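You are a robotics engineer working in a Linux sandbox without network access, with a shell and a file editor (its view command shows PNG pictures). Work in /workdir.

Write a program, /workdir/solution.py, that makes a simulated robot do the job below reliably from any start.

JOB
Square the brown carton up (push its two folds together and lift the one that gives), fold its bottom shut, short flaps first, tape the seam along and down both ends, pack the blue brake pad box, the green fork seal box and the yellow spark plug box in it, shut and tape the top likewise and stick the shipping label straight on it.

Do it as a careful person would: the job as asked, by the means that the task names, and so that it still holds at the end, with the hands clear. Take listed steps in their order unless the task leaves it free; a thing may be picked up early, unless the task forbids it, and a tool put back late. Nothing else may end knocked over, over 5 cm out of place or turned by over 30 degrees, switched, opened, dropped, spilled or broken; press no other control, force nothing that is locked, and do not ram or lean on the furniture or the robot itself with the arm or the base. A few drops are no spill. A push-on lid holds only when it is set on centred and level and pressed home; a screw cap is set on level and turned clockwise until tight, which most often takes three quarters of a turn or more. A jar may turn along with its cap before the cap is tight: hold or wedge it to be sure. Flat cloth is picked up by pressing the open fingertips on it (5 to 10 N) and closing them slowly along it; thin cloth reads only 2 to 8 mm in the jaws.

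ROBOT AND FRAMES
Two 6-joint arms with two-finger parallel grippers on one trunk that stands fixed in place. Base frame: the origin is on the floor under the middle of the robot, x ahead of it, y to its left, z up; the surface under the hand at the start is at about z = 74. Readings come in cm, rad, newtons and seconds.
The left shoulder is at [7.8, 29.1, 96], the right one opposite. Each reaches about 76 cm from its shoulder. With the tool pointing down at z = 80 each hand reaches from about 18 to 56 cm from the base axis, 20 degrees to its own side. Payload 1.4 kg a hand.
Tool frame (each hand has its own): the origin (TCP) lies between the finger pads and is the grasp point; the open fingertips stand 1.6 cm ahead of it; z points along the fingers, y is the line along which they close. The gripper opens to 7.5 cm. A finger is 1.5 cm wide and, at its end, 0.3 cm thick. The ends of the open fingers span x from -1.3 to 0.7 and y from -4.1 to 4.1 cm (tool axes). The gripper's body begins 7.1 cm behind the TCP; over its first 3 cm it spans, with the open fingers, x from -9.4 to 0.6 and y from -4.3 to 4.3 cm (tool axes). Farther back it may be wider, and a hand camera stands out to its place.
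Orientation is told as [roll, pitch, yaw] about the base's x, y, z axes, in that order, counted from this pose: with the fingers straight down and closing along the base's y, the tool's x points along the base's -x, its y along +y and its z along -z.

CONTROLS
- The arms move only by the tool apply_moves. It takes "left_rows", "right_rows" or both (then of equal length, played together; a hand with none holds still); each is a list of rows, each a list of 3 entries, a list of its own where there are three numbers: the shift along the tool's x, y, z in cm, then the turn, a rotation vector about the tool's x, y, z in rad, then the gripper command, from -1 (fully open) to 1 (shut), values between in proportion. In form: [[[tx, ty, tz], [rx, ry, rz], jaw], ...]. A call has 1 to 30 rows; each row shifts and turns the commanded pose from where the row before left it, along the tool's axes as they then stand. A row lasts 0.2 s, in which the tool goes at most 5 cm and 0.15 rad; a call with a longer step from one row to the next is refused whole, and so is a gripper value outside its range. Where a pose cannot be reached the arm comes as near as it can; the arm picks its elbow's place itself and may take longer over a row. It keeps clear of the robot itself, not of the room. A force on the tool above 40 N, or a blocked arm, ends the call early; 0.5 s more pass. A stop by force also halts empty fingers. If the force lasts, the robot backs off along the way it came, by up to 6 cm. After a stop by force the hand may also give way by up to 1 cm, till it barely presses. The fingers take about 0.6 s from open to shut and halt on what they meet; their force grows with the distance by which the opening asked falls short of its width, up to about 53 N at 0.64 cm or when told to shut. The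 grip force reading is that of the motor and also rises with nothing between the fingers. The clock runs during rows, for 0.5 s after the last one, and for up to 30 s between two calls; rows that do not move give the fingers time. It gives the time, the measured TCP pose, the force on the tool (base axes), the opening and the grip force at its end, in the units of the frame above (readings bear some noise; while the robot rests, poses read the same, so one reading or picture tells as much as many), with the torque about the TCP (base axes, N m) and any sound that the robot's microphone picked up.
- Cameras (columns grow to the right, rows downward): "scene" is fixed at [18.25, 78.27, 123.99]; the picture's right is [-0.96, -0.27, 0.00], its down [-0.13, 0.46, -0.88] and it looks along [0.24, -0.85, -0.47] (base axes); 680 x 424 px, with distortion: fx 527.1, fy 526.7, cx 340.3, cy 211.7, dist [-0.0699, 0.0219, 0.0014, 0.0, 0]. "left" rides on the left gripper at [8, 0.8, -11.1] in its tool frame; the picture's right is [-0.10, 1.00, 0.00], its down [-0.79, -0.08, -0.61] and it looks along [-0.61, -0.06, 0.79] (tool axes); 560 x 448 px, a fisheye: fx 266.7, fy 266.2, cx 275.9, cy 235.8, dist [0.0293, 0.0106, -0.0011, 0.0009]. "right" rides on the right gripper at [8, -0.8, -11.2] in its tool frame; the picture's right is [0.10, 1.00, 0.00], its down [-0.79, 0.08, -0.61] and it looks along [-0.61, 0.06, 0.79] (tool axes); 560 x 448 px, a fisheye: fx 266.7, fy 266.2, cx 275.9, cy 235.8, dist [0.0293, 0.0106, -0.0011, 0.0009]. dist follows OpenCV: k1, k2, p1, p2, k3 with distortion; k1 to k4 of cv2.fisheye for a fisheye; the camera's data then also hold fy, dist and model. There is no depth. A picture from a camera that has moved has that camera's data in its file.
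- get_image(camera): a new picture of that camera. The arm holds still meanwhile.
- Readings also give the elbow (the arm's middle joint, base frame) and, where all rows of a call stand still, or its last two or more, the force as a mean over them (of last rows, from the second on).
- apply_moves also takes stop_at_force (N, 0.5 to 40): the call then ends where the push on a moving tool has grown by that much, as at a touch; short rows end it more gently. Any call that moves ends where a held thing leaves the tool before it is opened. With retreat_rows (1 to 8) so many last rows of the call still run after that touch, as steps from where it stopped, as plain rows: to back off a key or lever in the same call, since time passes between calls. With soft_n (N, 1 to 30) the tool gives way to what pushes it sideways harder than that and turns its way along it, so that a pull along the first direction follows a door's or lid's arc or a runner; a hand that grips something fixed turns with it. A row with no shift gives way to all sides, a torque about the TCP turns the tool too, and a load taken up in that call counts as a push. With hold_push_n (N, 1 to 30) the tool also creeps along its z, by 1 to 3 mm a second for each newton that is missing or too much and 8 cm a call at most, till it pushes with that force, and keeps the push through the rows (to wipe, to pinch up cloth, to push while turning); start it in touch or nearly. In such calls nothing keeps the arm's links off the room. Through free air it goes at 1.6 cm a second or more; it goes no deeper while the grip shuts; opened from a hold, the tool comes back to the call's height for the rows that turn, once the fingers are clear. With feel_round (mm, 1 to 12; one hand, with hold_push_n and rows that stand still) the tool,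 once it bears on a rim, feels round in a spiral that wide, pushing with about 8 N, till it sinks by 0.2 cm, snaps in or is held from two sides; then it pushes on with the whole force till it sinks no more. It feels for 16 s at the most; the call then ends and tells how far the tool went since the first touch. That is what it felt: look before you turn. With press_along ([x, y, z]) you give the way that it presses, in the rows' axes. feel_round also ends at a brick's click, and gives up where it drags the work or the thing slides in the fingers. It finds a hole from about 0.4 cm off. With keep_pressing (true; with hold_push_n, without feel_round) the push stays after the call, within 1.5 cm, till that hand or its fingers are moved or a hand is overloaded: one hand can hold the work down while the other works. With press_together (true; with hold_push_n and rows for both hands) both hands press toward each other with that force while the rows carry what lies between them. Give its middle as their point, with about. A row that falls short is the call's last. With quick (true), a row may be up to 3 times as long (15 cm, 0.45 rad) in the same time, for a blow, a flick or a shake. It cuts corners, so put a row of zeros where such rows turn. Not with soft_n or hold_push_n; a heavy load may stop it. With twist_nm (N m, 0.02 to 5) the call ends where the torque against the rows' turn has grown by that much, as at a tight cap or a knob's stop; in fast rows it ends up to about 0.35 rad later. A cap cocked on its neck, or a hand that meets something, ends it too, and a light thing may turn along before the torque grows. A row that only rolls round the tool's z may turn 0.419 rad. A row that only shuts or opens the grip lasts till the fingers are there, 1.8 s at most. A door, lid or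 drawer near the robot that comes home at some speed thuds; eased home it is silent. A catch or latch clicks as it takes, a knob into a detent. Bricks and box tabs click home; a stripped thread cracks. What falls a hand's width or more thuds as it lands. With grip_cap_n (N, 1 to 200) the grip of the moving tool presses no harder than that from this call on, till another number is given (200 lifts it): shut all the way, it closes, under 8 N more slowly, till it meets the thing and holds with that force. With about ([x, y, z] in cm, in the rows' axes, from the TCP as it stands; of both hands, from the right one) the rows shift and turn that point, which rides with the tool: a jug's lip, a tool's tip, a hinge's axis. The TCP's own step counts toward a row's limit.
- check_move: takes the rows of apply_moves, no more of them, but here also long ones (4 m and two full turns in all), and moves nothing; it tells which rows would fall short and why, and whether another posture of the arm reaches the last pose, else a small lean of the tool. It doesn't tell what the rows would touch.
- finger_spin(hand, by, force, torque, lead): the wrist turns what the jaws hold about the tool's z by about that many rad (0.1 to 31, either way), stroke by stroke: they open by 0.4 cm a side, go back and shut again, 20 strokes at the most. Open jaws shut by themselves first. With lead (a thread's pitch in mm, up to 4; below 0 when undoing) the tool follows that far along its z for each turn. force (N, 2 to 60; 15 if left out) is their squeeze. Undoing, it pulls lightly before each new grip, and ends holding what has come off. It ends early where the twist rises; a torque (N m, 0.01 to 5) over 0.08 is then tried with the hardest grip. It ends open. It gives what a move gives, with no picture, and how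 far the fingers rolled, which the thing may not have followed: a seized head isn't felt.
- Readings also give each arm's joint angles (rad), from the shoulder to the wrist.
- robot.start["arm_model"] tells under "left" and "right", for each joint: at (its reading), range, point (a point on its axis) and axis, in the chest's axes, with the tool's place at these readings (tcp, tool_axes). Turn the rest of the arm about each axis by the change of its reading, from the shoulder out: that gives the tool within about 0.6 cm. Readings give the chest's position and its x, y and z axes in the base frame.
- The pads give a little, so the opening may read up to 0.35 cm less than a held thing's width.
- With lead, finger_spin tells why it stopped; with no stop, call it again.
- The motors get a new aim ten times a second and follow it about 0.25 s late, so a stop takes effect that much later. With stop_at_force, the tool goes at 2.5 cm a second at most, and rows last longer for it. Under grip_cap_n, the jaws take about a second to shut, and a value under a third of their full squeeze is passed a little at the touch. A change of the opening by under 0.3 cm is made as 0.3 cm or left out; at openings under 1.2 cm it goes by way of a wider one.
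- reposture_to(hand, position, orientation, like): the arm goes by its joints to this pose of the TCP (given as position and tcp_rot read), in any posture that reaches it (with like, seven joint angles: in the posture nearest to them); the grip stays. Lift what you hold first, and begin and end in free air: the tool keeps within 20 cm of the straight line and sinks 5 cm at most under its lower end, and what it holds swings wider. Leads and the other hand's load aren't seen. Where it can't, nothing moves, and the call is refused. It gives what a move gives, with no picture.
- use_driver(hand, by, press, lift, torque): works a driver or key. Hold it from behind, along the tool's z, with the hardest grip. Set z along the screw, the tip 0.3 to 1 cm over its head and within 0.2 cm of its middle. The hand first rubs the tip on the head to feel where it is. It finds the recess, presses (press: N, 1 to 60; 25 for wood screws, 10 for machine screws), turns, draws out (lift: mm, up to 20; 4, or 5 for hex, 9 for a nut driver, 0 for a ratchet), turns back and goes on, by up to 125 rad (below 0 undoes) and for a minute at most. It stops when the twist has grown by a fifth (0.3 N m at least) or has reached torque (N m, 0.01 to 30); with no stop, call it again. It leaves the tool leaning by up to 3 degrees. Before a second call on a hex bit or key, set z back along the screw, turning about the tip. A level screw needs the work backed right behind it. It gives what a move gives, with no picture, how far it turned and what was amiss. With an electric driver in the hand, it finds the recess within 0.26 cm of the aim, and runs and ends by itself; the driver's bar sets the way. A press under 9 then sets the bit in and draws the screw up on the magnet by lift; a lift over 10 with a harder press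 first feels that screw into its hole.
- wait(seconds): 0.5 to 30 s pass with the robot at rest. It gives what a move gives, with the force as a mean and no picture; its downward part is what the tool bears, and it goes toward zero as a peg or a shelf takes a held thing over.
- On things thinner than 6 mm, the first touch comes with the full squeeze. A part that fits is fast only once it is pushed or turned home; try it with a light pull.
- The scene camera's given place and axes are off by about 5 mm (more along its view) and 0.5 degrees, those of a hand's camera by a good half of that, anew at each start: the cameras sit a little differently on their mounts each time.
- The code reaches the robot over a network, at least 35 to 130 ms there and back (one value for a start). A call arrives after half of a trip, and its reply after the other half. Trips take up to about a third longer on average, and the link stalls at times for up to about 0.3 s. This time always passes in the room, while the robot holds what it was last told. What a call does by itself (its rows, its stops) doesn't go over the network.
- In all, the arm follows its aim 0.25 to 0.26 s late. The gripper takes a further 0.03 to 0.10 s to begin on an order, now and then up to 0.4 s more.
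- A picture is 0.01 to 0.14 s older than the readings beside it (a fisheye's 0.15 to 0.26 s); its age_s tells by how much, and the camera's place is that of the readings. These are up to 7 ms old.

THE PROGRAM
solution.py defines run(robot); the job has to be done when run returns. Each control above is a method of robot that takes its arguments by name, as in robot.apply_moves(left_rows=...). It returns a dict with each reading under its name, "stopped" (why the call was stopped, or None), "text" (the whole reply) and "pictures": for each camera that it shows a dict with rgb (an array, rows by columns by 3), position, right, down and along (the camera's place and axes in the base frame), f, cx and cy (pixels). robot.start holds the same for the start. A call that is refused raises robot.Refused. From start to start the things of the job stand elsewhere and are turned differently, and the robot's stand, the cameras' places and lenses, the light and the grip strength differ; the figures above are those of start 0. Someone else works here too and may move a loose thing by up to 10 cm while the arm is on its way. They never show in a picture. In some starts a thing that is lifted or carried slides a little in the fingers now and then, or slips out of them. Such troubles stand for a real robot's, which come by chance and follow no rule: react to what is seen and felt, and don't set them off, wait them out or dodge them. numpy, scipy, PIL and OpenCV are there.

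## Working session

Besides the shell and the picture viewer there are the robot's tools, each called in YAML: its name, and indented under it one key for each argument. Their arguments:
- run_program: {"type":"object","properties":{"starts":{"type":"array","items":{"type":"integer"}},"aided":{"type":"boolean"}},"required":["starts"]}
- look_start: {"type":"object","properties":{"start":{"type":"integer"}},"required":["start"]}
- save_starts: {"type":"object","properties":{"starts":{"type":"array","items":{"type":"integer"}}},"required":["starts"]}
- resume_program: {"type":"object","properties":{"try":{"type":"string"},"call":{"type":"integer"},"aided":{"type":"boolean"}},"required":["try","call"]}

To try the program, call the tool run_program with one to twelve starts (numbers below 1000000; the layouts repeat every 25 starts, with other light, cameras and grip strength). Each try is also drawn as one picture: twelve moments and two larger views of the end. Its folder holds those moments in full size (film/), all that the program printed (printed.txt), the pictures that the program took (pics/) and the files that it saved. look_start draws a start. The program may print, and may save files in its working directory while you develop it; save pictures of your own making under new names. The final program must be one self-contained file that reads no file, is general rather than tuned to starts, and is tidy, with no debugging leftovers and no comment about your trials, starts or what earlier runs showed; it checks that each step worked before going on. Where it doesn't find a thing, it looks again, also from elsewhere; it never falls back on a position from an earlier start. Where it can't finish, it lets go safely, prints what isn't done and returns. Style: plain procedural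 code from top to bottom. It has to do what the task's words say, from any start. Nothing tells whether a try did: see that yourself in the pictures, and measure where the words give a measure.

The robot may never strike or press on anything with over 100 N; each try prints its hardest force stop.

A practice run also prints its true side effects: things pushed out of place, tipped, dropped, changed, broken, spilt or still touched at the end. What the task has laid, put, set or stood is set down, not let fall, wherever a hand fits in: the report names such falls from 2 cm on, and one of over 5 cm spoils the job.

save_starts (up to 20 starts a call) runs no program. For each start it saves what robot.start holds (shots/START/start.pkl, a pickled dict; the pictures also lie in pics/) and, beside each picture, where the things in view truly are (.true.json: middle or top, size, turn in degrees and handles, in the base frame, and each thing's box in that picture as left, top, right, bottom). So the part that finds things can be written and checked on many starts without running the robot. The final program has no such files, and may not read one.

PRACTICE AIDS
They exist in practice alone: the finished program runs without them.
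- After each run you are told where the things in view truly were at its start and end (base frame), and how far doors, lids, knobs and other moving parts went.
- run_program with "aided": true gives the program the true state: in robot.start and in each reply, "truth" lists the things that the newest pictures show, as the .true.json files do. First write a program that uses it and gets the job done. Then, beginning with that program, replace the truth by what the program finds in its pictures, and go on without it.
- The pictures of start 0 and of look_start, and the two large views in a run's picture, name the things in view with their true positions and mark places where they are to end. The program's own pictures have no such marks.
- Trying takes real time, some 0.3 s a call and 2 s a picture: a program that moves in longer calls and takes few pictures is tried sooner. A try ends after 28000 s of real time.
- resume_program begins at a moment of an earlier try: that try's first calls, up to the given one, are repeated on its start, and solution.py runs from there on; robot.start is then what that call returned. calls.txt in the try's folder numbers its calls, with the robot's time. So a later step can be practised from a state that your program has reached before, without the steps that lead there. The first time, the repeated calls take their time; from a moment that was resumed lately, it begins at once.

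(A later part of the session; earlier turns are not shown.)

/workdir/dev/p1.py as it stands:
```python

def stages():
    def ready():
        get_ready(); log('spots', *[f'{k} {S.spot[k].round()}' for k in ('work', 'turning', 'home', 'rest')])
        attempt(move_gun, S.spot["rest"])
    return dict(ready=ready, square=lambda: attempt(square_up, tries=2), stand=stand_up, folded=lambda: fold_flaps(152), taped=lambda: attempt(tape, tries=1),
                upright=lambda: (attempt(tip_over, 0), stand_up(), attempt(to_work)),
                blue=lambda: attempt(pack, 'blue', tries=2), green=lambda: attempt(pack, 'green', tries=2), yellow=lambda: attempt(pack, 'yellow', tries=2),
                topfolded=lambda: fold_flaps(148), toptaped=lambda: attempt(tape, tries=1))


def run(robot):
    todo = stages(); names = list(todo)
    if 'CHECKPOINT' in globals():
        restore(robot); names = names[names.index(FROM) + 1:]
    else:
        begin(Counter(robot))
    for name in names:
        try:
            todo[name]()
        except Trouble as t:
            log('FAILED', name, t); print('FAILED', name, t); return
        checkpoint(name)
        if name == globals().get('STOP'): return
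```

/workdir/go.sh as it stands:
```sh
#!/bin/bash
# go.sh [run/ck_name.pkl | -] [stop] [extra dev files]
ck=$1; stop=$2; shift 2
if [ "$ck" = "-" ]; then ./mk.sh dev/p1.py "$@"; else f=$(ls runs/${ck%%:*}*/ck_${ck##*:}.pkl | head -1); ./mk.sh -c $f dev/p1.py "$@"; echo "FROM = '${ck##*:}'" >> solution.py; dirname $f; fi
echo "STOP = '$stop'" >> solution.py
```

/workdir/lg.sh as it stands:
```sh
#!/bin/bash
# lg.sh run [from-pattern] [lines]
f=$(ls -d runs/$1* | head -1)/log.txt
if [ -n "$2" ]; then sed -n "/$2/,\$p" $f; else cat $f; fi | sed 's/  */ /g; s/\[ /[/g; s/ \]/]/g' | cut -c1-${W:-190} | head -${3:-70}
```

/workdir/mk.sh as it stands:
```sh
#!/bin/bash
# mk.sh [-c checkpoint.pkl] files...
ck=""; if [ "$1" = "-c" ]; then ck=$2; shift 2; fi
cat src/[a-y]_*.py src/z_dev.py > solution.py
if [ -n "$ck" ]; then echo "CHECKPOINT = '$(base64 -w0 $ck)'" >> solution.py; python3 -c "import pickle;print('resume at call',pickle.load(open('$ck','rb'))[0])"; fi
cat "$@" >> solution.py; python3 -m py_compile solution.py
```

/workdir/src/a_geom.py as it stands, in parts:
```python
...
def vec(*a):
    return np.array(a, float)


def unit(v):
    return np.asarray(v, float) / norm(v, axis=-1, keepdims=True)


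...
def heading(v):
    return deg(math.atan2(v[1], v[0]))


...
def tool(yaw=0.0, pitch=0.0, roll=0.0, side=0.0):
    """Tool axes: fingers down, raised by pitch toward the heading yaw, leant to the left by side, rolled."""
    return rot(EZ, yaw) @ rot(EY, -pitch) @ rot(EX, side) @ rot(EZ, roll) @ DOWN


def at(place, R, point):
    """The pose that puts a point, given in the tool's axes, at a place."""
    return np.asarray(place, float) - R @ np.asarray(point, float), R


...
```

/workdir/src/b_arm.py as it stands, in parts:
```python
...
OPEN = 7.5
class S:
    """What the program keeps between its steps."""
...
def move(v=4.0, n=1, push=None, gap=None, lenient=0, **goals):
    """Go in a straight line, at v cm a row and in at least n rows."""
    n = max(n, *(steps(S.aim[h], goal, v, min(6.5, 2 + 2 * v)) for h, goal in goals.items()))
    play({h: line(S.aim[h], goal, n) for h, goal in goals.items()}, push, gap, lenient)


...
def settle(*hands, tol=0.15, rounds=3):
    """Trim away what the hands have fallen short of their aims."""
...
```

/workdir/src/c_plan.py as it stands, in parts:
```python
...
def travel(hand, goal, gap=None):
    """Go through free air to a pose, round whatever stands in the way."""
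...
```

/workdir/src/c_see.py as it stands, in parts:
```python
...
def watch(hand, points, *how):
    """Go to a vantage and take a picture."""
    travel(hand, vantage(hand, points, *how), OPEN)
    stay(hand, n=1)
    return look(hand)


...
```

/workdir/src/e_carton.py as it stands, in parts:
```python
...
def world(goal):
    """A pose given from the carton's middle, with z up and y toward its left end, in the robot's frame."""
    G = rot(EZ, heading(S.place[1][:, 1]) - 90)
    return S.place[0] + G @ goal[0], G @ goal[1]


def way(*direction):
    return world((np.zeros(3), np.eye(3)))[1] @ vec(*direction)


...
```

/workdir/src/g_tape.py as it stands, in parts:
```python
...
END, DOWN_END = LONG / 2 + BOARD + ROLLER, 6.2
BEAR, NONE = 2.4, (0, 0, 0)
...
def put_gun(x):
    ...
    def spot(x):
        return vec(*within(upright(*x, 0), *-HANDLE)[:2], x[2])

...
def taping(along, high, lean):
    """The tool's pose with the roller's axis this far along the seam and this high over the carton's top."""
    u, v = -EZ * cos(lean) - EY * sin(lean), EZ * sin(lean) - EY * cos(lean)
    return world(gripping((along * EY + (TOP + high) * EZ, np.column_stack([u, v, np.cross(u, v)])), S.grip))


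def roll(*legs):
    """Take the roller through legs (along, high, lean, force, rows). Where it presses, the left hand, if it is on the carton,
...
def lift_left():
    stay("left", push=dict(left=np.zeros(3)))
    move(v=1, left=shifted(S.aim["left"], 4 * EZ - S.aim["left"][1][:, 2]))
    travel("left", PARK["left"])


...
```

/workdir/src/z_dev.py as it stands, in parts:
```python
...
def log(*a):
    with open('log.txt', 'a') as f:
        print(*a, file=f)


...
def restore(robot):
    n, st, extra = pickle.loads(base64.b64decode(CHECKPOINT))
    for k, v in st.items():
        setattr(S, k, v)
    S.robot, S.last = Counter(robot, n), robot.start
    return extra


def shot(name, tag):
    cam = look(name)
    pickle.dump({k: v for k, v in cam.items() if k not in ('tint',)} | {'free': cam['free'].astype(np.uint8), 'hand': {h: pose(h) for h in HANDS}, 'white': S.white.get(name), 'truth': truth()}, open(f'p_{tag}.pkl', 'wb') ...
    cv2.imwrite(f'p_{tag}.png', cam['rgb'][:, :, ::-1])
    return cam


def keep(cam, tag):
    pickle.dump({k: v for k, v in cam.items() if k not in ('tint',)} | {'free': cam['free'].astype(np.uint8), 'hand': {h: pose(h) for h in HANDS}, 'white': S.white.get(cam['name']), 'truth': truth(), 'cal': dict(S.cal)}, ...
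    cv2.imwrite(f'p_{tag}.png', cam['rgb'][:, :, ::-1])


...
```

```bash
cd /workdir; W=200 ./lg.sh 092 "" 90
```

```text
== fold_right_flap 148
carton [-0.12 -0.1 0.24 88.77] [0.91 0.57 0.82] [0.98 0.96 0.98] err [-0.12 -0.55 0.07] spread 0.03 sq 88.6
decide hold the carton [41.7 7.06] 1.0
carton [-0.01 0.12 -0.22 88.18] [1. 0.49 0.91] [1. 0.96 0.99] err [-0.13 -0.43 0.07] spread 0.05 sq 88.6
pinch #717 [52.3, -17.9, 79.2] -54.0 90 bb=90 rt=1 lw=89 L[36.4 -23.1 89.3] e[-0.1 -0.2 -0.] F[3 -4 1] g0.3 d1.3/3 R[27.3 -44.6 98.6] e[-0.2 -0.3 0.1] F[-2 2 -2] g7.5 d0.2/1
plan fold a short flap 0.94 -15:[8, 0, 3] 40:[11, 11, 3] 65:[11, 11, 3] 90:[11, 11, 3] 123:[11, 11, 3] 148:[10, 12, 3]
a0 #720 [52.3, -17.9, 79.2] -54.0 90 bb=90 rt=8 lw=89 L[36.4 -23. 89.2] e[-0.1 -0.1 -0.1] F[1 -1 0] g0.3 d0.8/2 R[49.5 -38.4 89.5] e[-0.1 0.1 -0.3] F[7 -3 1] g7.2 d1.8/3
a12 #721 [52.3, -17.9, 79.2] -54.0 90 bb=90 rt=12 lw=89 L[36.4 -23. 89.2] e[-0.1 -0.1 -0.1] F[0 -2 0] g0.3 d0.8/2 R[49.1 -37.9 89.4] e[0.2 -0.4 -0.1] F[7 -4 1] g7.2 d2.2/5
a30 #722 [52.3, -17.9, 79.2] -54.0 90 bb=90 rt=26 lw=89 L[36.4 -23. 89.2] e[-0.1 -0.1 -0.1] F[2 -3 2] g0.3 d0.5/1 R[48.3 -36.8 88.8] e[0.5 -0.7 0.2] F[6 -4 3] g7.2 d2.3/5
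a60 #723 [52.3, -17.9, 79.2] -54.0 90 bb=90 rt=62 lw=89 L[36.4 -23. 89.3] e[-0.1 -0.1 -0.1] F[2 -3 2] g0.3 d0.4/1 R[48.1 -33.4 86.1] e[-1. -0.7 -0.1] F[-4 -2 2] g7.2 d2.0/3
a90 #724 [52.3, -17.9, 79.2] -54.0 90 bb=90 rt=92 lw=89 L[36.4 -23. 89.3] e[-0.1 -0.1 -0.] F[3 -5 2] g0.3 d1.3/3 R[47.9 -32.5 83.1] e[-1.4 -0.1 -0.2] F[-2 -2 4] g7.2 d2.1/2
k106 #725 [52.3, -17.9, 79.2] -54.0 90 bb=90 rt=104 lw=89 L[36.4 -23. 89.3] e[-0.1 -0.1 -0.] F[3 -5 1] g0.3 d1.3/3 R[48. -32.5 81.9] e[-1.1 -0.2 0.1] F[-2 -2 4] g6.9 d2.1/1
k123 #726 [52.3, -17.9, 79.2] -54.0 90 bb=90 rt=121 lw=89 L[36.4 -23. 89.3] e[-0.1 -0.1 -0.] F[4 -4 1] g0.3 d1.3/3 R[48.4 -32.3 80.3] e[-0.9 0.1 -0.] F[0 -1 4] g6.3 d1.9/1
k135 #727 [52.2, -17.9, 79.2] -54.0 90 bb=90 rt=138 lw=89 L[36.4 -23. 89.3] e[-0.1 -0.1 -0.] F[2 -3 1] g0.3 d1.3/3 R[48.7 -32.8 80.] e[-0.6 -0.1 -0.5] F[-5 1 2] g3.6 d1.0/1
k148 #728 [52.2, -17.9, 79.2] -54.0 90 bb=90 rt=146 lw=89 L[36.4 -23. 89.3] e[-0.1 -0.1 -0.] F[3 -4 1] g0.3 d1.3/3 R[49. -33.1 79.9] e[-0.6 0.1 -0.6] F[-5 3 1] g2.8 d1.0/1
free #732 [52.2, -17.9, 79.2] -54.0 90 bb=90 rt=89 lw=89 L[36.4 -23. 89.3] e[-0.1 -0.1 -0.] F[2 -4 1] g0.3 d1.2/3 R[49.2 -32.1 87.2] e[0. 0.3 -0.1] F[0 1 -1] g7.0 d1.6/2
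== push_left_flap
carton [-0.04 0.03 -0.29 88.34] [0.93 0.47 0.96] [0.99 0.95 0.99] err [-0.12 -0.45 0.07] spread 0.02 sq 88.6
decide hold the carton [2.79 6.53] 1.0
carton [-0.36 -0.04 1.13 89.08] [0.95 0.57 0.68] [0.98 0.92 0.81] err [-0.47 -0.49 0.07] spread 0.12 sq 88.6
pinch #752 [52.2, -17.9, 79.2] -54.0 90 bb=90 fb=90 rb=90 rt=89 lw=89 L[40.8 -10. 96.5] e[0. 0.1 -0.] F[2 -2 2] g7.5 d0.9/1 R[43.7 -33.2 88.6] e[0.1 -0.1 -0.2] F[0 0 6] g0.3 d1.7/2
plan fold a short flap 1.0 -15:[0, 0, 0, 0] 30:[0, 0, 0, 0] 50:[0, 0, 0, 0] 70:[0, 0, 0, 0] 100:[0, 0, 0, 0] 128:[0, 0, 0, 0]
a0 #756 [52.2, -17.9, 79.2] -54.0 90 bb=90 lb=90 rb=90 rt=89 lw=89 L[34.6 -17.8 91.1] e[0.3 -0.6 1.3] F[-2 2 1] g0.0 d1.0/1 R[43.6 -33. 88.6] e[-0. 0.1 -0.2] F[1 -1 7] g0.3 d2.4/6
a12 #757 [52.2, -17.9, 79.2] -54.0 90 bb=90 lb=90 rb=90 lt=8 rt=89 lw=89 L[35.2 -18.6 90.7] e[0.1 -0.3 0.6] F[-1 1 -1] g0.0 d1.4/1 R[43.6 -33. 88.6] e[-0. 0.1 -0.2] F[2 -1 6] g0.3 d2.4/6
a30 #758 [52.1, -17.9, 79.3] -54.0 90 bb=90 lb=90 rb=90 lt=23 rt=89 lw=89 L[36.1 -19.9 89.8] e[-0.3 -0. -0.2] F[-4 6 2] g0.0 d1.1/1 R[43.6 -33.1 88.6] e[0. 0.1 -0.2] F[3 0 8] g0.3 d2.3/5
a60 #759 [52.2, -17.9, 79.2] -54.0 90 bb=90 lb=90 rb=90 lt=55 rt=89 lw=89 L[38.4 -21.2 87.7] e[-1.9 -0.8 -0.3] F[-6 2 1] g0.0 d3.0/4 R[43.7 -33.1 88.6] e[0.1 0. -0.2] F[1 0 7] g0.3 d1.9/4
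a90 #760 [52.3, -17.9, 79.2] -54.0 90 bb=90 fb=90 lb=90 lt=83 rt=89 lw=89 L[41.7 -20.7 85.2] e[-1.3 -1.4 0.5] F[-4 3 3] g0.0 d4.6/8 R[43.7 -33.2 88.6] e[0.1 -0.1 -0.2] F[-1 1 6] g0.3 d1.7/2
a128 #761 [52.3, -17.9, 79.2] -54.0 90 bb=90 fb=90 lb=90 lt=122 rt=89 lw=89 L[42.1 -18.5 81.7] e[0.1 -0.4 0.5] F[-1 2 4] g0.0 d4.6/8 R[43.7 -33.2 88.6] e[0.1 -0.1 -0.2] F[1 1 7] g0.3 d1.9/2
free #763 [52.3, -17.9, 79.2] -54.0 90 bb=90 lb=90 rb=90 lt=77 rt=89 lw=89 L[37.5 -20.6 88.5] e[-0.3 0.1 -0.7] F[3 -4 -1] g0.0 d2.0/4 R[43.7 -33.2 88.6] e[0.1 -0.1 -0.2] F[0 1 7] g0.3 d1.9/2
== crimp_left_flap 148
carton [0.36 -0.07 -0.85 88.63] [0.98 0.45 0.85] [0.99 0.93 0.98] err [-0.12 -0.51 0.07] spread 0.03 sq 88.6
plan fold a short flap 1.0 90:[2, 9, 4] 123:[2, 9, 4] 148:[4, 11, 3]
carton [0.06 0.05 0.08 89.06] [0.97 0.42 0.81] [0.99 0.93] err [-0.06 -0.46 0.07] spread 0.05 sq 88.6
a90 #780 [52.2, -17.9, 79.2] -54.0 90 bb=90 lt=93 rt=89 lw=89 L[27.7 36.1 98.6] e[0.1 -0.1 0.1] F[2 0 1] g7.5 d0.7/1 R[37.3 -17.5 83.2] e[-0.3 -0.2 -0.2] F[0 1 3] g7.2 d1.2/2
k106 #781 [52.2, -17.9, 79.2] -54.0 90 bb=90 lt=108 rt=89 lw=89 L[27.7 36.1 98.6] e[0.1 -0.1 0.1] F[2 -1 1] g7.5 d0.7/1 R[37.4 -17.6 81.8] e[-0.4 -0. -0.1] F[-2 1 3] g6.9 d1.2/2
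k123 #782 [52.2, -17.9, 79.2] -54.0 90 bb=90 lt=123 rt=89 lw=89 L[27.6 36.1 98.6] e[0.1 -0.1 0.1] F[3 1 2] g7.5 d0.6/1 R[37.4 -17.5 80.4] e[-0.2 -0.2 0.1] F[1 -1 4] g6.3 d1.5/2
k135 #783 [52.2, -17.9, 79.2] -55.0 90 bb=90 lt=138 rt=88 lw=89 L[27.6 36.1 98.6] e[0. -0.1 0.1] F[2 0 1] g7.5 d0.6/1 R[37.3 -17.3 80.1] e[-0.3 -0.3 -0.4] F[3 0 -1] g3.6 d0.7/2
k148 #784 [52.4, -18.0, 79.2] -55.0 90 bb=90 lt=149 rt=88 lw=89 L[27.6 36.1 98.6] e[0. -0.1 0.1] F[2 1 1] g7.5 d0.6/1 R[37.1 -16.9 80.] e[-0.3 -0.5 -0.5] F[4 1 0] g2.5 d0.9/2
free #788 [52.3, -18.0, 79.2] -55.0 90 bb=90 lt=90 rt=88 lw=89 L[27.5 36.1 98.5] e[-0. -0. 0.] F[2 0 0] g7.5 d0.5/0 R[37.7 -17.4 87.4] e[0.1 -0. -0.] F[0 0 -1] g7.0 d1.1/1
== crease 2
carton [0.07 0.12 -1.3 88.4 3.43 -0.59] [0.96 0.56 0.97] [0.98 0.93 0.99] err [-0.01 -0.39 0.05] spread 0.04 sq 88.6
decide crease a long flap [75. 9.3 5.5] 1.0
carton [-0.11 -0.12 0.07 88.63] [0.96 0.48 0.97] [0.98 0.97 0.99] err [-0.12 -0.51 0.05] spread 0.04 sq 88.6
pinch #803 [52.5, -17.9, 79.3] -56.0 90 bb=90 fb=90 lb=90 lt=90 rt=88 lw=89 L[35.5 -21.4 89.9] e[0.1 -0.2 0.3] F[-3 3 8] g0.3 d7.0/11
a27 #804 [52.4, -18.0, 79.3] -56.0 90 bb=90 fb=90 lb=90 bt=25 lt=90 rt=88 lw=89 L[37.5 -20. 89.4] e[0.1 -0.2 0.3] F[1 -2 8] g0.3 d8.1/13
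a55 #805 [52.5, -17.8, 79.2] -55.0 90 bb=90 fb=90 lb=90 bt=54 lt=90 rt=88 lw=89 L[39.4 -18.8 87.5] e[0.4 -0.1 0.2] F[-1 1 8] g0.3 d6.2/10
a84 #806 [52.5, -17.8, 79.2] -55.0 90 bb=90 fb=90 lb=90 bt=81 lt=90 rt=89 lw=89 L[40.2 -18.2 85.1] e[0.5 0. 0.1] F[0 0 8] g0.3 d5.8/10
free #810 [52.4, -17.6, 79.2] -55.0 90 bb=90 fb=90 lb=90 bt=47 lt=90 rt=89 lw=89 L[37.1 -14.6 88.] e[-0. 0.1 -0.4] F[1 -2 -1] g2.5 d1.4/3
carton [0.14 0.29 0.44 88.78 3.06 44.] [0.96 0.73 0.86] [0.98 0.89 1.] err [-0.05 -0.49 0.07] spread 0.05 sq 88.6
== crease 0
carton [0.06 0.08 0.09 88.66 3.52 44.15] [0.96 0.71 0.83] [0.98 0.9 0.99] err [0.01 -0.42 0.07] spread 0.04 sq 88.6
decide crease a long flap [75. 9.3 5.5] 1.0
carton [-0.06 -0.04 -0.27 88.41] [0.96 0.44 0.84] [0.98 0.9 0.99] err [-0.05 -0.45 0.07] spread 0.04 sq 88.6
pinch #832 [52.4, -17.6, 79.2] -55.0 90 bb=90 fb=90 lb=90 bt=47 ft=3 lt=90 rt=89 lw=89 L[47.6 -12.2 89.8] e[-0.1 -0.2 0.2] F[-3 4 7] g0.3 d7.6/13
a30 #833 [52.4, -17.6, 79.3] -55.0 90 bb=90 fb=90 lb=90 bt=47 ft=28 lt=90 rt=89 lw=89 L[45.6 -13.5 89.2] e[-0.1 -0.2 0.3] F[1 0 9] g0.3 d8.1/13
a57 #834 [52.3, -17.7, 79.2] -55.0 90 bb=90 fb=90 lb=90 bt=47 ft=55 lt=90 rt=89 lw=89 L[44. -14.7 87.4] e[-0.3 -0.4 0.2] F[0 -1 8] g0.3 d7.2/12
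a84 #835 [52.3, -17.7, 79.2] -56.0 90 bb=90 fb=90 lb=90 bt=47 ft=82 lt=90 rt=89 lw=89 L[43.2 -15.2 84.9] e[-0.4 -0.4 0.] F[-2 2 8] g0.3 d6.0/10
free #839 [52.3, -17.7, 79.2] -56.0 90 bb=90 fb=90 lb=90 bt=47 ft=48 lt=90 rt=89 lw=89 L[41.2 -11.1 87.9] e[-0. 0. -0.5] F[2 -2 -2] g2.5 d1.5/3
carton [-0.14 -0.02 -0.86 88.66 49.48 43.52] [0.97 0.59 0.8] [0.99 0.91 0.99] err [-0.04 -0.55 0.07] spread 0.01 sq 88.6
checkpoint topfolded call 846
== tape
carton [-0.05 -0. 0.03 88.77 49.61 43.76] [0.98 0.56 0.81] [0.99 0.9 0.98] err [-0.09 -0.55 0.07] spread 0.02 sq 88.6
gun [55.11 -57.7 27.55] 0.67 0.82
gun again [-0.22 0.18 0.63] 0.8414634146341463
gun #867 [52.3, -17.7, 79.2] -56.0 90 bb=90 rb=90 bt=47 ft=48 lt=90 rt=89 lw=89 R[36.8 -63.9 78.5] e[0.2 -0.1 0.1] F[-1 0 -6] g2.2 d4.0/6
decide press the flaps shut [40.2] 1.0
carton [-0.08 0.12 0.08 87.61] [0.97 0.56 0.86] [0.99 0.85 0.97] err [-0.17 -0.43 0.07] spread 0.08 sq 88.6
p2 #878 [52.3, -17.7, 79.2] -56.0 90 bb=90 rb=90 bt=74 ft=71 lt=90 rt=89 lw=89 L[43.2 -18.6 86.5] e[0.1 -0.1 0.4] F[0 1 9] g6.0 d7.1/10
p3 #879 [52.3, -17.7, 79.2] -56.0 90 bb=90 rb=90 bt=90 ft=89 lt=90 rt=90 lw=89 L[43.3 -18.6 85.] e[0.2 -0.1 0.4] F[-2 2 11] g4.5 d8.6/13
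force [-0. -0. -8.14]
grip [0.29 -0.09] [0.67]
checkpoint pressed call 880
roll (-13.3, -6.2, 0) [0.13 0.58 0.04] [2. -4. -4.] [0.06 -0.22 0.38] [52.3, -17.7, 79.2] 8.5/13
 !! 883 ['8.5/13', '3.9/4'] heard: rip, snap, rip, rip
roll (-12.5, -1.2, 0) [0.12 -0.02 -0.04] [1. -3. -8.] [0.03 -0.23 0.39] [52.3, -17.7, 79.2] 8.5/13
TROUBLE the tape parted too soon
FAILED toptaped the tape parted too soon
```

```bash
cd /workdir; ls runs/092*/film; grep -n "rip\|snap" runs/08[0-9]*/log.txt runs/07*/log.txt | grep snap | cut -c1-140 | head -20; tail -8 runs/092*/calls.txt | cut -c1-250
```

```text
00_966s.png
01_1072s.png
02_1129s.png
03_1252s.png
04_1319s.png
05_1388s.png
06_1400s.png
07_1439s.png
08_1482s.png
09_1529s.png
10_1533s.png
11_1590s.png
runs/081_start1/log.txt:1:   !! 400 ['0.8/1', '3.3/6'] heard: snap
runs/082_start1/log.txt:1:   !! 400 ['0.8/1', '3.3/6'] heard: snap
runs/082_start1/log.txt:10:   !! 443 ['7.8/14', '2.8/7'] heard: snap
runs/083_start1/log.txt:37:   !! 418 ['0.8/1', '1.9/4'] heard: snap
runs/075_start1/log.txt:18:   !! 408 ['0.6/1', '2.7/7'] heard: snap
runs/075_start1/log.txt:24:   !! 416 ['0.6/1', '2.8/6'] heard: snap
runs/076_start1/log.txt:6:   !! 398 ['8.6/15', '2.7/6'] heard: snap
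runs/076_start1/log.txt:13:   !! 403 ['8.6/15', '2.7/6'] heard: snap
runs/079_start1/log.txt:37:   !! 417 ['0.8/1', '2.5/4'] heard: snap
880 1575.6 s get_image
881 1577.1 s apply_moves
882 1578.0 s apply_moves
883 1583.8 s apply_moves
884 1585.2 s apply_moves
885 1587.0 s apply_moves
886 1588.4 s apply_moves
887 1590.0 s apply_moves
```

View /workdir/runs/092_start1/film.png

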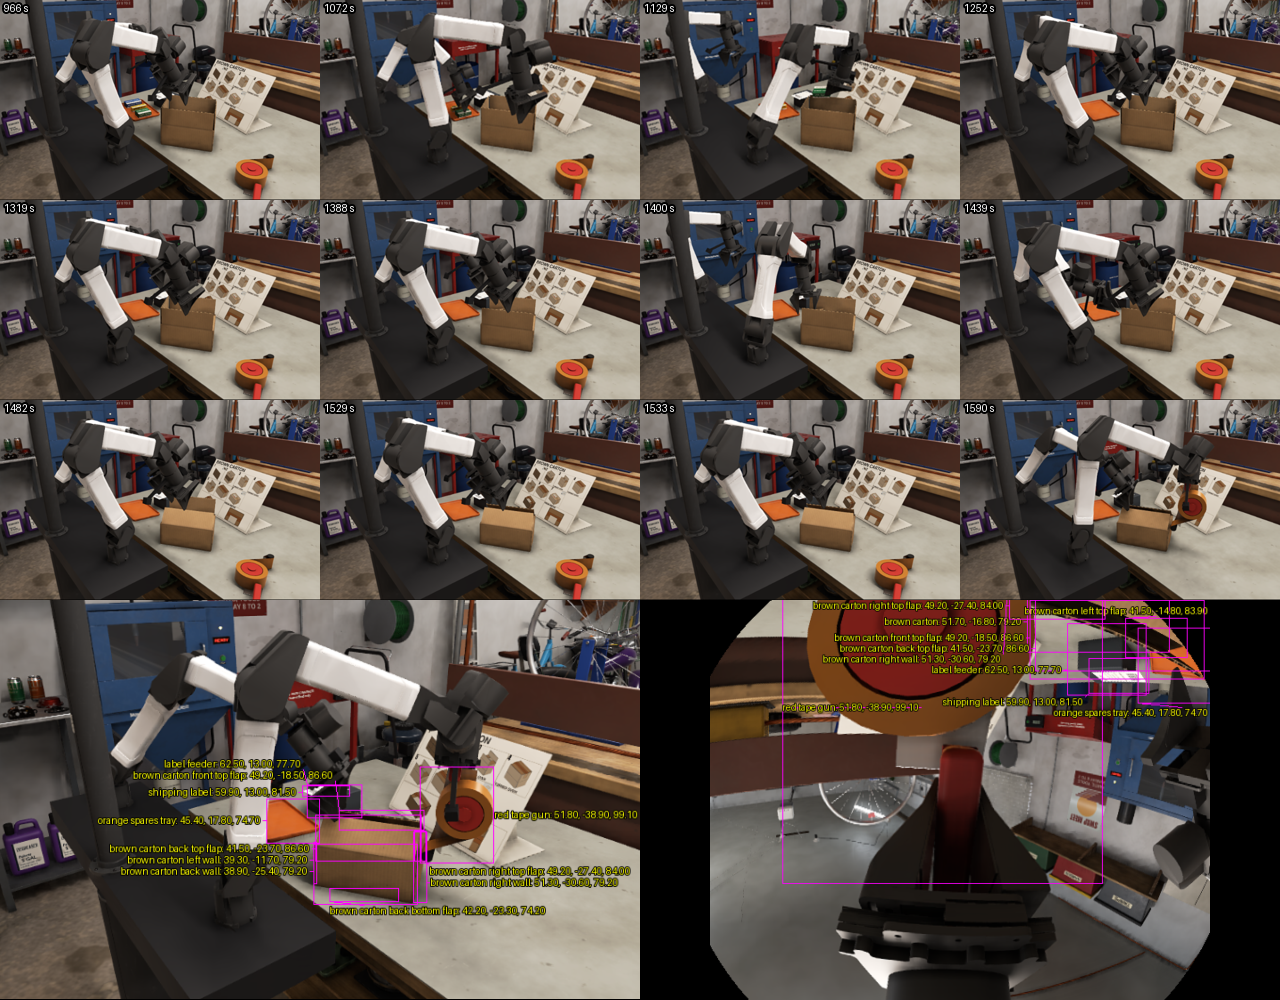

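```bash
cd /workdir; W=170 ./lg.sh 083 "pressed" 28; echo; W=150 ./lg.sh 076 "" 16; cat > dev/e41.py <<'E'
def run(robot):
    restore(robot)
    side, lean, start, stop = -1, 0, DOWN_END, 1.2
    roll((side * (END + 0.8), -start, lean, NONE, 4)); settle('right')
    push, along = vec(0, -side * 5.5, 0), side * END
    G = world((np.zeros(3), np.eye(3)))[1]
    def r(*legs):
        try: roll(*legs)
        except Trouble as t: log(t)
    r((along, -start, lean, NONE, 2))
    r((along, -start, lean, push, 3))
    for h in np.linspace(start, stop, 6)[1:]:
        r((along, -h, lean, push, 2))
    r((along, -stop, lean, 2.2 * unit(push), 3))
    r((along + side * 0.8, -stop, lean, NONE, 4))
    lift_left(); move(v=1, right=taping(-END - 12, 3, 0)); put_gun(S.spot['rest'])
    travel('right', at(world((vec(0, -24, 3), 0 * np.eye(3)))[0], tool(heading(way(0, 1, 0)) - 30, 50), S.eye['right']['mount'][0]), OPEN); shot('right', 'end')
E
./go.sh 092:pressed x dev/e41.py
```

```text
checkpoint pressed call 385
roll (-13.3, -6.2, 0) [0.16 0.51 0.1] [3. -4. -1.] [0.19 -0.5 1.16] [40.4, -25.4, 86.6] 8.9/14
 !! 390 ['8.3/14', '2.9/5'] heard: rip, rip
roll (-12.5, -1.2, 0) [-0.11 -0.12 0.34] [-2. 1. -8.] [0.31 -0.56 0.48] [40.4, -25.4, 86.6] 8.3/14
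roll (-13.3, -1.2, 0) [-0.08 0.18 0.22] [-2. 4. -6.] [0.32 -0.58 0.5] [40.4, -25.4, 86.6] 8.4/14
end #391 [40.4, -25.4, 86.6] -55.0 90 bb=90 fb=90 lb=94 rb=93 bt=1 lw=89 L[44.3 -17.6 92.4] e[0.6 -0.3 0.5] F[-2 1 8] g4.5 d8.4/14
roll (-10, 1.95, 0) [0.05 0.34 0.19] [3. -4. -2.] [0.33 -0.58 0.5] [40.4, -25.4, 86.6] 8.4/14
 !! 394 ['8.4/14', '0.4/0'] heard: rip, rip, rip
roll (-2.5, 1.15, 0) [0.19 -1.44 0.02] [0. -3. 3.] [0.39 -0.67 0.48] [40.4, -25.4, 86.6] 8.4/14
 !! 398 ['0.7/1', '1.0/2'] heard: rip, rip, rip
roll (4, 1.15, 25) [0.12 0.27 0.07] [2. -1. 2.] [0.08 0.16 0.26] [40.4, -25.4, 86.6] 0.7/1
top #398 [40.4, -25.4, 86.6] -55.0 90 bb=90 fb=90 lb=94 rb=93 bt=1 lw=89 L[27.6 36.3 98.8] e[-0. 0.2 0.3] F[2 0 1] g4.5 d0.7/1 R[42.6 -12.6 112.3] e[-0.1 0.3 0.1] F[2 1 2
checkpoint top call 398
decide steady the carton [-96.33 76.11 5.56 6.19] 1.0
carton [0.01 -0.01 -0.83 90.12] [0.9 0.9 0.] [0.98 0.99] err [-0.1 -0.43 0.] spread 0.13 sq 88.6
steady #405 [40.4, -25.4, 86.6] -55.0 90 bb=90 fb=90 lb=94 rb=93 bt=1 lw=89 L[48. -13.7 92.7] e[0.2 -0.2 -0.] F[0 0 10] g2.5 d8.5/14 R[42.6 -12.6 112.3] e[-0.1 0.2 0.1] F
grip [-0.02 -0.19] [0.81]
 !! 407 ['8.5/15', '3.2/5'] heard: rip, rip
roll (10.2, 1.8499999999999999, 45) [-0.03 0.2 -0.04] [-1. -1. -6.] [0.13 -0.48 -0.08] [40.4, -25.4, 86.6] 8.5/15
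roll (13.3, 1.8499999999999999, 45) [0.17 0.41 0.01] [-2. -2. -7.] [0.11 -0.48 -0.07] [40.4, -25.4, 86.6] 8.5/15
roll (13.3, -1.2, 45) [0.01 0.41 0.22] [-0. -0. -3.] [0.1 -0.47 -0.07] [40.4, -25.4, 86.6] 8.5/15
 !! 413 ['8.5/15', '1.9/5'] heard: rip, rip
roll (12.5, -6.2, 45) [0.08 -0.09 0.22] [-0. 2. -2.] [0.08 -0.54 -0.05] [40.4, -25.4, 86.6] 8.5/15
roll (13.3, -6.2, 45) [-0.04 0.19 -0.02] [-3. -3. -5.] [0.05 -0.53 -0.04] [40.4, -25.4, 86.6] 8.5/15
end #414 [40.4, -25.4, 86.6] -55.0 90 bb=90 fb=90 lb=94 rb=93 bt=1 lw=89 L[48.1 -13.9 92.6] e[0.3 -0.4 -0.] F[-1 1 10] g2.5 d8.5/15 R[34. 0.1 101.9] e[-0.2 0. 0.] F[0 -4 
 !! 418 ['0.8/1', '1.9/4'] heard: snap
cut #418 [40.4, -25.4, 86.6] -55.0 90 bb=90 fb=90 lb=94 bt=1 lw=89 L[27.7 36.3 98.6] e[0.1 0.1 0.1] F[2 1 1] g2.5 d0.8/1 R[28.7 7.9 103.] e[-0.3 0.2 0.1] F[0 -4 -5] g2.2 
put #424 [40.4, -25.4, 86.6] -55.0 90 fb=90 rb=93 rw=89 R[37.2 -63.9 75.5] e[0.5 0. 0.5] F[-1 1 2] g2.2 d2.3/3

roll -13.5 -5.8 0 [0.09 0.35 0.22] [2. -4. -3.] [40.5, -25.4, 86.6] 4.2/9
roll -12.5 -5.8 0 [0.27 0.16 0.09] [3. -4. -2.] [40.5, -25.4, 86.6] 4.1/9
 !! 397 ['8.6/15', '4.2/8'] heard: rip, rip
N14 #397 [40.4, -25.4, 86.6] -55.0 90 bb=90 fb=90 lb=94 rb=93 bt=1 ft=1 lw=89 L[44.2 -17.6 92.4] e[0.5 -0.3 0.5] F[-2 0 9] g4.5 d8.6/15 R[56.8 -33.8 1
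took 5.600000000000023
 !! 398 ['8.6/15', '2.7/6'] heard: snap
roll -22.5 -3 0 [-0.02 -0.28 0.02] [-3. 7. -9.] [40.4, -25.4, 86.6] 2.7/6
roll -13.5 -5.8 0 [-0.04 0.76 -0.05] [2. -4. -3.] [40.4, -25.4, 86.6] 4.3/9
roll -12.5 -5.8 0 [0.3 -0.03 0.15] [2. -5. -2.] [40.4, -25.4, 86.6] 4.1/8
 !! 402 ['8.6/15', '4.1/8'] heard: rip, rip
N18 #402 [40.4, -25.4, 86.6] -55.0 90 bb=90 fb=90 lb=94 rb=93 bt=1 ft=1 lw=89 L[44.4 -17.6 92.4] e[0.7 -0.3 0.5] F[-1 2 8] g4.5 d8.6/15 R[56.9 -33.8 1
took 5.600000000000023
 !! 403 ['8.6/15', '2.7/6'] heard: snap
roll -22.5 -3 0 [-0.17 -0.4 0.07] [-3. 6. -8.] [40.4, -25.4, 86.6] 2.7/6
roll -13.5 -5.8 0 [0.01 0.54 0.02] [3. -4. -2.] [40.4, -25.4, 86.6] 4.2/9
roll -12.5 -5.8 0 [0.14 0.17 -0.06] [3. -4. -2.] [40.4, -25.4, 86.6] 4.2/9
resume at call 880
runs/092_start1
```

resume_program:
  try: "092_start1"
  call: 880
  aided: true

```text
start 1: the program crashed; ended at 1624 s after 22 calls; force stops 0; side effects: none; picture: runs/093_start1/film.png
truly, at the start (base frame, cm): brown carton middle [48.0, -12.0, 74.2], turned -90.0 degrees; blue brake pad box middle [46.6, 25.2, 75.8], turned -9.0 degrees; brown carton inside top [43.5, -12.0, 81.8], turned -90.0 degrees; green fork seal box middle [43.9, 10.5, 75.7], turned -10.0 degrees; yellow spark plug box middle [45.8, 17.7, 75.7], turned -8.0 degrees; shipping label middle [59.9, 13.0, 81.5], turned -90.0 degrees; brown carton left bottom flap middle [39.5, -8.5, 74.8], turned to 0.0 degrees (shut 90.0, open 0.0); brown carton front bottom flap middle [39.1, -12.0, 74.2], turned to 0.0 degrees (shut 90.0, open 0.0); brown carton left wall middle [48.0, -8.5, 74.8], turned to 2.0 degrees (shut 90.0, open 0.0); brown carton back bottom flap middle [39.1, -27.0, 75.1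], turned to 0.0 degrees (shut 90.0, open 0.0); brown carton right bottom flap middle [39.5, -30.5, 74.4], turned to -0.0 degrees (shut 90.0, open 0.0); brown carton back wall middle [48.0, -27.0, 75.1], turned to 178.0 degrees (shut 90.0, open 0.0); brown carton left top flap middle [56.5, -8.5, 74.8], turned to 0.0 degrees (shut 90.0, open 0.0); brown carton front top flap middle [56.9, -12.0, 74.2], turned to 0.0 degrees (shut 90.0, open 0.0); brown carton right wall middle [48.0, -30.5, 74.4], turned to 2.0 degrees (shut 90.0, open 0.0); brown carton back top flap middle [56.9, -27.0, 75.1], turned to 0.0 degrees (shut 90.0, open 0.0)
truly, at the end (base frame, cm): brown carton middle [52.3, -17.7, 79.2], turned -56.0 degrees; shipping label middle [59.9, 13.0, 81.5], turned -90.0 degrees; red tape gun middle [41.1, -59.4, 76.9], turned 29.0 degrees; brown carton right wall middle [52.3, -31.4, 79.2], turned to 88.6 degrees (shut 90.0, open 0.0); orange spares tray middle [45.4, 17.8, 74.7], turned -99.0 degrees; brown carton back wall middle [39.8, -26.6, 79.2], turned to 91.4 degrees (shut 90.0, open 0.0); brown carton right top flap middle [50.1, -28.3, 84.0], turned to 88.6 degrees (shut 90.0, open 0.0); brown carton back top flap middle [42.3, -24.9, 86.6], turned to 53.3 degrees (shut 90.0, open 0.0); brown carton back bottom flap middle [42.9, -24.5, 74.2], turned to 90.0 degrees (shut 90.0, open 0.0)
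truly, parts that move: brown carton left bottom flap turns from 90 (shut) to 0 (open) degrees: 0 at the start, 0 to 89.9 on the way, 89.7 at the end; brown carton front bottom flap turns from 90 (shut) to 0 (open) degrees: 0 at the start, 0 to 90.2 on the way, 90 at the end; brown carton left wall turns from 90 (shut) to 0 (open) degrees: 2 at the start, 2 to 88.6 on the way, 88.6 at the end; brown carton back bottom flap turns from 90 (shut) to 0 (open) degrees: 0 at the start, 0 to 90.2 on the way, 90 at the end; brown carton right bottom flap turns from 90 (shut) to 0 (open) degrees: -0 at the start, -0 to 89.9 on the way, 89.7 at the end; brown carton back wall turns from 90 (shut) to 0 (open) degrees: 178 at the start, 91.4 to 178 on the way, 91.4 at the end; brown carton left top flap turns from 90 (shut) to 0 (open) degrees: 0 at the start, 0 to 149.2 on the way, 90.2 at the end; brown carton front top flap turns from 90 (shut) to 0 (open) degrees: 0 at the start, 0 to 90.2 on the way, 53.2 at the end
Traceback (most recent call last):
  File "solution.py", line 2136, in run
    travel('right', at(world((vec(0, -24, 3), 0 * np.eye(3)))[0], tool(heading(way(0, 1, 0)) - 30, 50), S.eye['right']['mount'][0]), OPEN); shot('right', 'end')
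    ~~~~~~^^^^^^^^^^^^^^^^^^^^^^^^^^^^^^^^^^^^^^^^^^^^^^^^^^^^^^^^^^^^^^^^^^^^^^^^^^^^^^^^^^^^^^^^^^^^^^^^^^^^^^^^^^^^^^^^^^^^^^^^^^^^^^^^
  File "solution.py", line 582, in travel
    raise Trouble(f"a place is out of the {hand} hand's reach")
<run_path>.Trouble: a place is out of the right hand's reach
```

```bash
cd /workdir; W=170 ./lg.sh 093; python3 -c "
import cv2,glob
im=cv2.imread(glob.glob('runs/093*/p_end.png')[0]); cv2.imwrite('v/a.png',cv2.resize(im,None,fx=2,fy=2,interpolation=cv2.INTER_CUBIC))"
```

```text
roll (-13.3, -6.2, 0) [0.09 0.55 0.05] [2. -4. -3.] [0.08 -0.22 0.4] [52.3, -17.7, 79.2] 8.5/13
roll (-12.5, -6.2, 0) [0.32 -0.09 0.09] [2. -4. -4.] [0.08 -0.22 0.4] [52.3, -17.7, 79.2] 8.5/13
 !! 884 ['8.5/13', '4.8/13'] heard: rip
roll (-12.5, -6.2, 0) [0.31 -0.33 0.13] [2. -10. -4.] [0.03 -0.22 0.38] [52.3, -17.7, 79.2] 8.5/13
 !! 885 ['8.5/13', '4.9/13'] heard: snap, rip
roll (-12.5, np.float64(-5.2), 0) [0.14 -0.2 -0.03] [1. -7. -7.] [0.03 -0.21 0.37] [52.3, -17.7, 79.2] 8.5/13
the tape parted too soon
roll (-12.5, np.float64(-4.2), 0) [0.12 -0.2 -0.13] [1. -6. -7.] [0.02 -0.22 0.36] [52.3, -17.7, 79.2] 8.5/13
 !! 887 ['8.5/13', '5.0/13'] heard: rip
roll (-12.5, np.float64(-3.2), 0) [0.11 -0.19 -0.15] [0. -7. -8.] [0.04 -0.21 0.36] [52.3, -17.7, 79.2] 8.5/13
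roll (-12.5, np.float64(-2.2), 0) [0.06 -0.19 -0.17] [1. -5. -6.] [0.03 -0.21 0.36] [52.3, -17.7, 79.2] 8.5/13
 !! 889 ['8.5/13', '5.2/13'] heard: rip
roll (-12.5, np.float64(-1.2), 0) [0.05 -0.18 -0.24] [0. -7. -6.] [0.02 -0.21 0.36] [52.3, -17.7, 79.2] 8.5/13
roll (-12.5, -1.2, 0) [0.06 0.01 -0.02] [0. -2. -7.] [0.03 -0.21 0.36] [52.3, -17.7, 79.2] 8.5/13
roll (-13.3, -1.2, 0) [-0.29 0.28 0.01] [-1. 4. -6.] [0.04 -0.22 0.38] [52.3, -17.7, 79.2] 8.5/13
 !! 895 ['0.8/1', '2.3/6'] heard: snap
put #900 [52.3, -17.7, 79.2] -56.0 90 bb=90 bt=53 rt=89 rw=89 R[37.2 -63.6 75.2] e[-0.2 -0.1 -0.] F[0 1 3] g2.2 d2.0/3
REACH right [-0.17 1.46 0.23 1.73 0.72 -1.87] [57.53 -28.88 81.14]Traceback (most recent call last):
  File "<string>", line 3, in <module>
    im=cv2.imread(glob.glob('runs/093*/p_end.png')[0]); cv2.imwrite('v/a.png',cv2.resize(im,None,fx=2,fy=2,interpolation=cv2.INTER_CUBIC))
                  ~~~~~~~~~~~~~~~~~~~~~~~~~~~~~~~~^^^
IndexError: list index out of range
```

View /workdir/v/a.png

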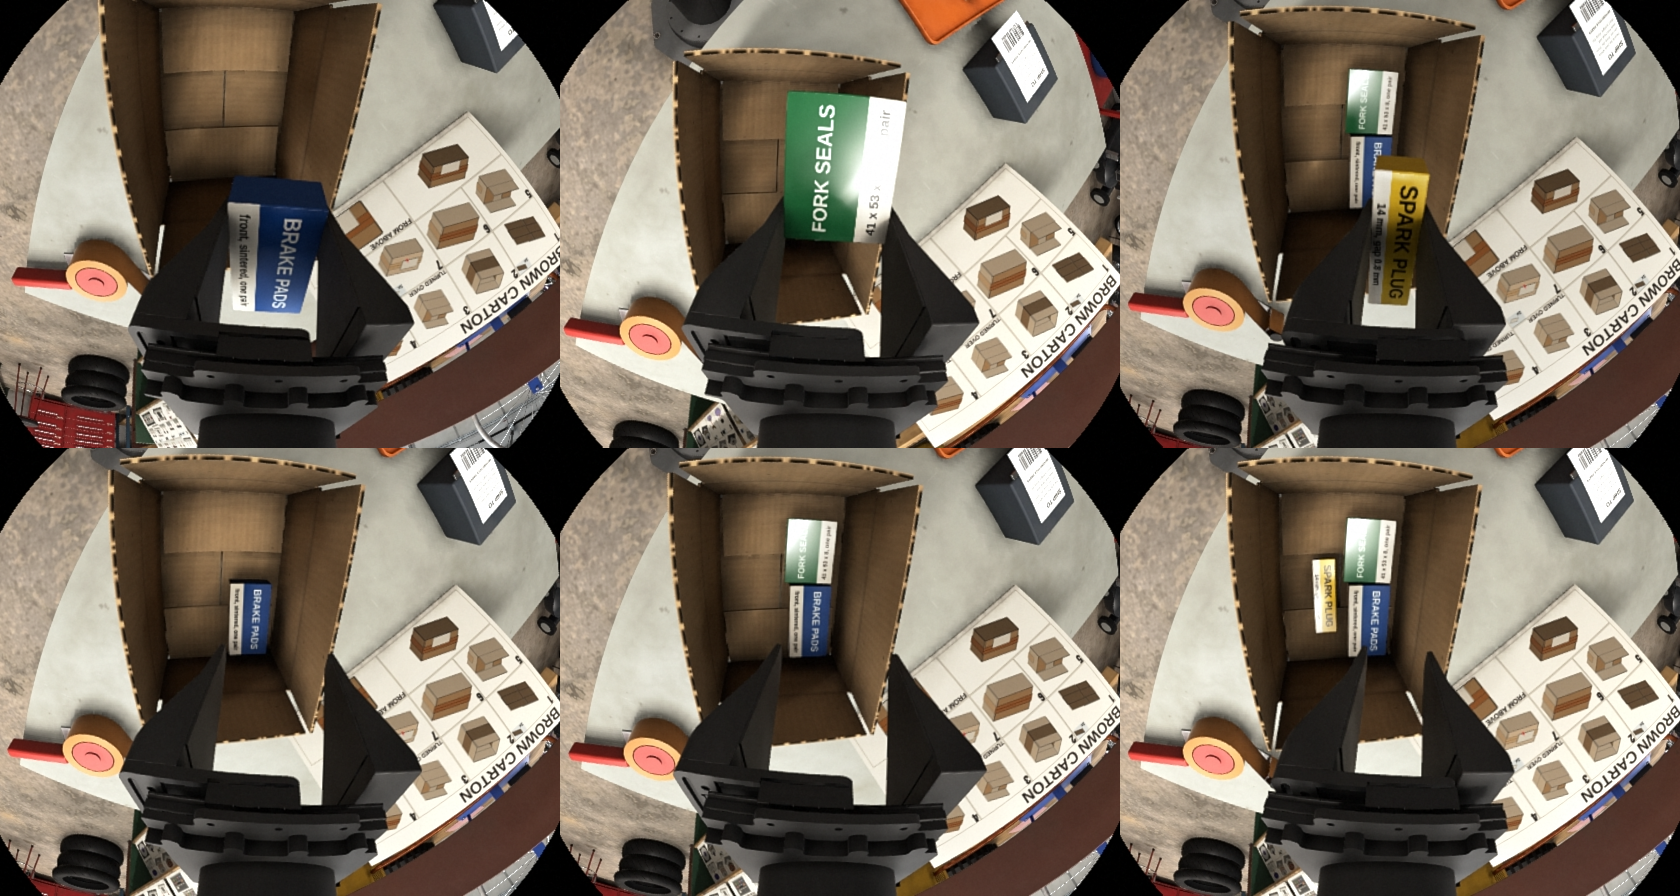

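```bash
cd /workdir; cat > dev/e41.py <<'E'
def run(robot):
    restore(robot)
    side, lean = -1, 0
    def r(*legs):
        try: roll(*legs)
        except Trouble as t: pass
    for start, force, stop in ((3.4, 5.5, 1.5), (7.5, 5.5, 3), (6.2, 4, 4)):
        log('--', start, force)
        roll((side * (END + 0.8), -start, lean, NONE, 4)); settle('right')
        push, along = vec(0, -side * force, 0), side * END
        r((along, -start, lean, NONE, 2), (along, -start, lean, push, 3))
        for h in np.arange(start - 0.5, stop, -0.5):
            r((along, -round(float(h), 1), lean, push, 1))
        r((along + side * 0.8, -stop, lean, NONE, 4))
        move(v=1, right=taping(-END - 11, -3, 0))
    lift_left(); put_gun(S.spot['rest'])
    keep(watch('right', world((vec(0, -11, 0), np.eye(3)))[0] + np.vstack([np.eye(3), -np.eye(3)]) * 4, 16, 8, 75), 'end')
E
./go.sh 092:pressed x dev/e41.py
```

```text
resume at call 880
runs/092_start1
```

resume_program:
  try: "092_start1"
  call: 880
  aided: true

```text
start 1: the program ran to its end; ended at 1680 s after 46 calls; force stops 0; side effects: none; picture: runs/094_start1/film.png
truly, at the start (base frame, cm): brown carton middle [48.0, -12.0, 74.2], turned -90.0 degrees; blue brake pad box middle [46.6, 25.2, 75.8], turned -9.0 degrees; brown carton inside top [43.5, -12.0, 81.8], turned -90.0 degrees; green fork seal box middle [43.9, 10.5, 75.7], turned -10.0 degrees; yellow spark plug box middle [45.8, 17.7, 75.7], turned -8.0 degrees; shipping label middle [59.9, 13.0, 81.5], turned -90.0 degrees; brown carton left bottom flap middle [39.5, -8.5, 74.8], turned to 0.0 degrees (shut 90.0, open 0.0); brown carton front bottom flap middle [39.1, -12.0, 74.2], turned to 0.0 degrees (shut 90.0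, open 0.0); brown carton left wall middle [48.0, -8.5, 74.8], turned to 2.0 degrees (shut 90.0, open 0.0); brown carton back bottom flap middle [39.1, -27.0, 75.1], turned to 0.0 degrees (shut 90.0, open 0.0); brown carton right bottom flap middle [39.5, -30.5, 74.4], turned to -0.0 degrees (shut 90.0, open 0.0); brown carton back wall middle [48.0, -27.0, 75.1], turned to 178.0 degrees (shut 90.0, open 0.0); brown carton left top flap middle [56.5, -8.5, 74.8], turned to 0.0 degrees (shut 90.0, open 0.0); brown carton front top flap middle [56.9, -12.0, 74.2], turned to 0.0 degrees (shut 90.0, open 0.0); brown carton right wall middle [48.0, -30.5, 74.4], turned to 2.0 degrees (shut 90.0, open 0.0); brown carton back top flap middle [56.9, -27.0, 75.1], turned to 0.0 degrees (shut 90.0, open 0.0)
truly, at the end (base frame, cm): brown carton middle [52.3, -17.7, 79.2], turned -56.0 degrees; brown carton right wall middle [52.3, -31.4, 79.2], turned to 88.5 degrees (shut 90.0, open 0.0); brown carton right top flap middle [50.1, -28.3, 84.0], turned to 88.6 degrees (shut 90.0, open 0.0); brown carton front top flap middle [49.8, -19.4, 86.6], turned to 53.3 degrees (shut 90.0, open 0.0); brown carton back top flap middle [42.3, -24.9, 86.6], turned to 53.3 degrees (shut 90.0, open 0.0); brown carton back wall middle [39.8, -26.6, 79.2], turned to 91.5 degrees (shut 90.0, open 0.0); brown carton back bottom flap middle [42.9, -24.5, 74.2], turned to 90.0 degrees (shut 90.0, open 0.0); brown carton left top flap middle [42.0, -16.0, 83.9], turned to 90.2 degrees (shut 90.0, open 0.0); brown carton left wall middle [39.8, -12.9, 79.2], turned to 88.5 degrees (shut 90.0, open 0.0); red tape gun middle [41.1, -59.4, 76.9], turned 29.0 degrees; carton leaflet middle [83.0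, -18.1, 87.3], turned -100.0 degrees; orange spares tray middle [45.4, 17.8, 74.7], turned -99.0 degrees
truly, parts that move: brown carton left bottom flap turns from 90 (shut) to 0 (open) degrees: 0 at the start, 0 to 0 on the way, 0 at the end; brown carton front bottom flap turns from 90 (shut) to 0 (open) degrees: 0 at the start, 0 to 0 on the way, 0 at the end; brown carton left wall turns from 90 (shut) to 0 (open) degrees: 2 at the start, 2 to 88.6 on the way, 88.5 at the end; brown carton back bottom flap turns from 90 (shut) to 0 (open) degrees: 0 at the start, 0 to 90 on the way, 90 at the end; brown carton right bottom flap turns from 90 (shut) to 0 (open) degrees: -0 at the start, -0 to -0 on the way, -0 at the end; brown carton back wall turns from 90 (shut) to 0 (open) degrees: 178 at the start, 91.4 to 178 on the way, 91.5 at the end; brown carton left top flap turns from 90 (shut) to 0 (open) degrees: 0 at the start, 0 to 90.3 on the way, 90.2 at the end; brown carton front top flap turns from 90 (shut) to 0 (open) degrees: 0 at the start, 0 to 90.3 on the way, 53.3 at the end
```

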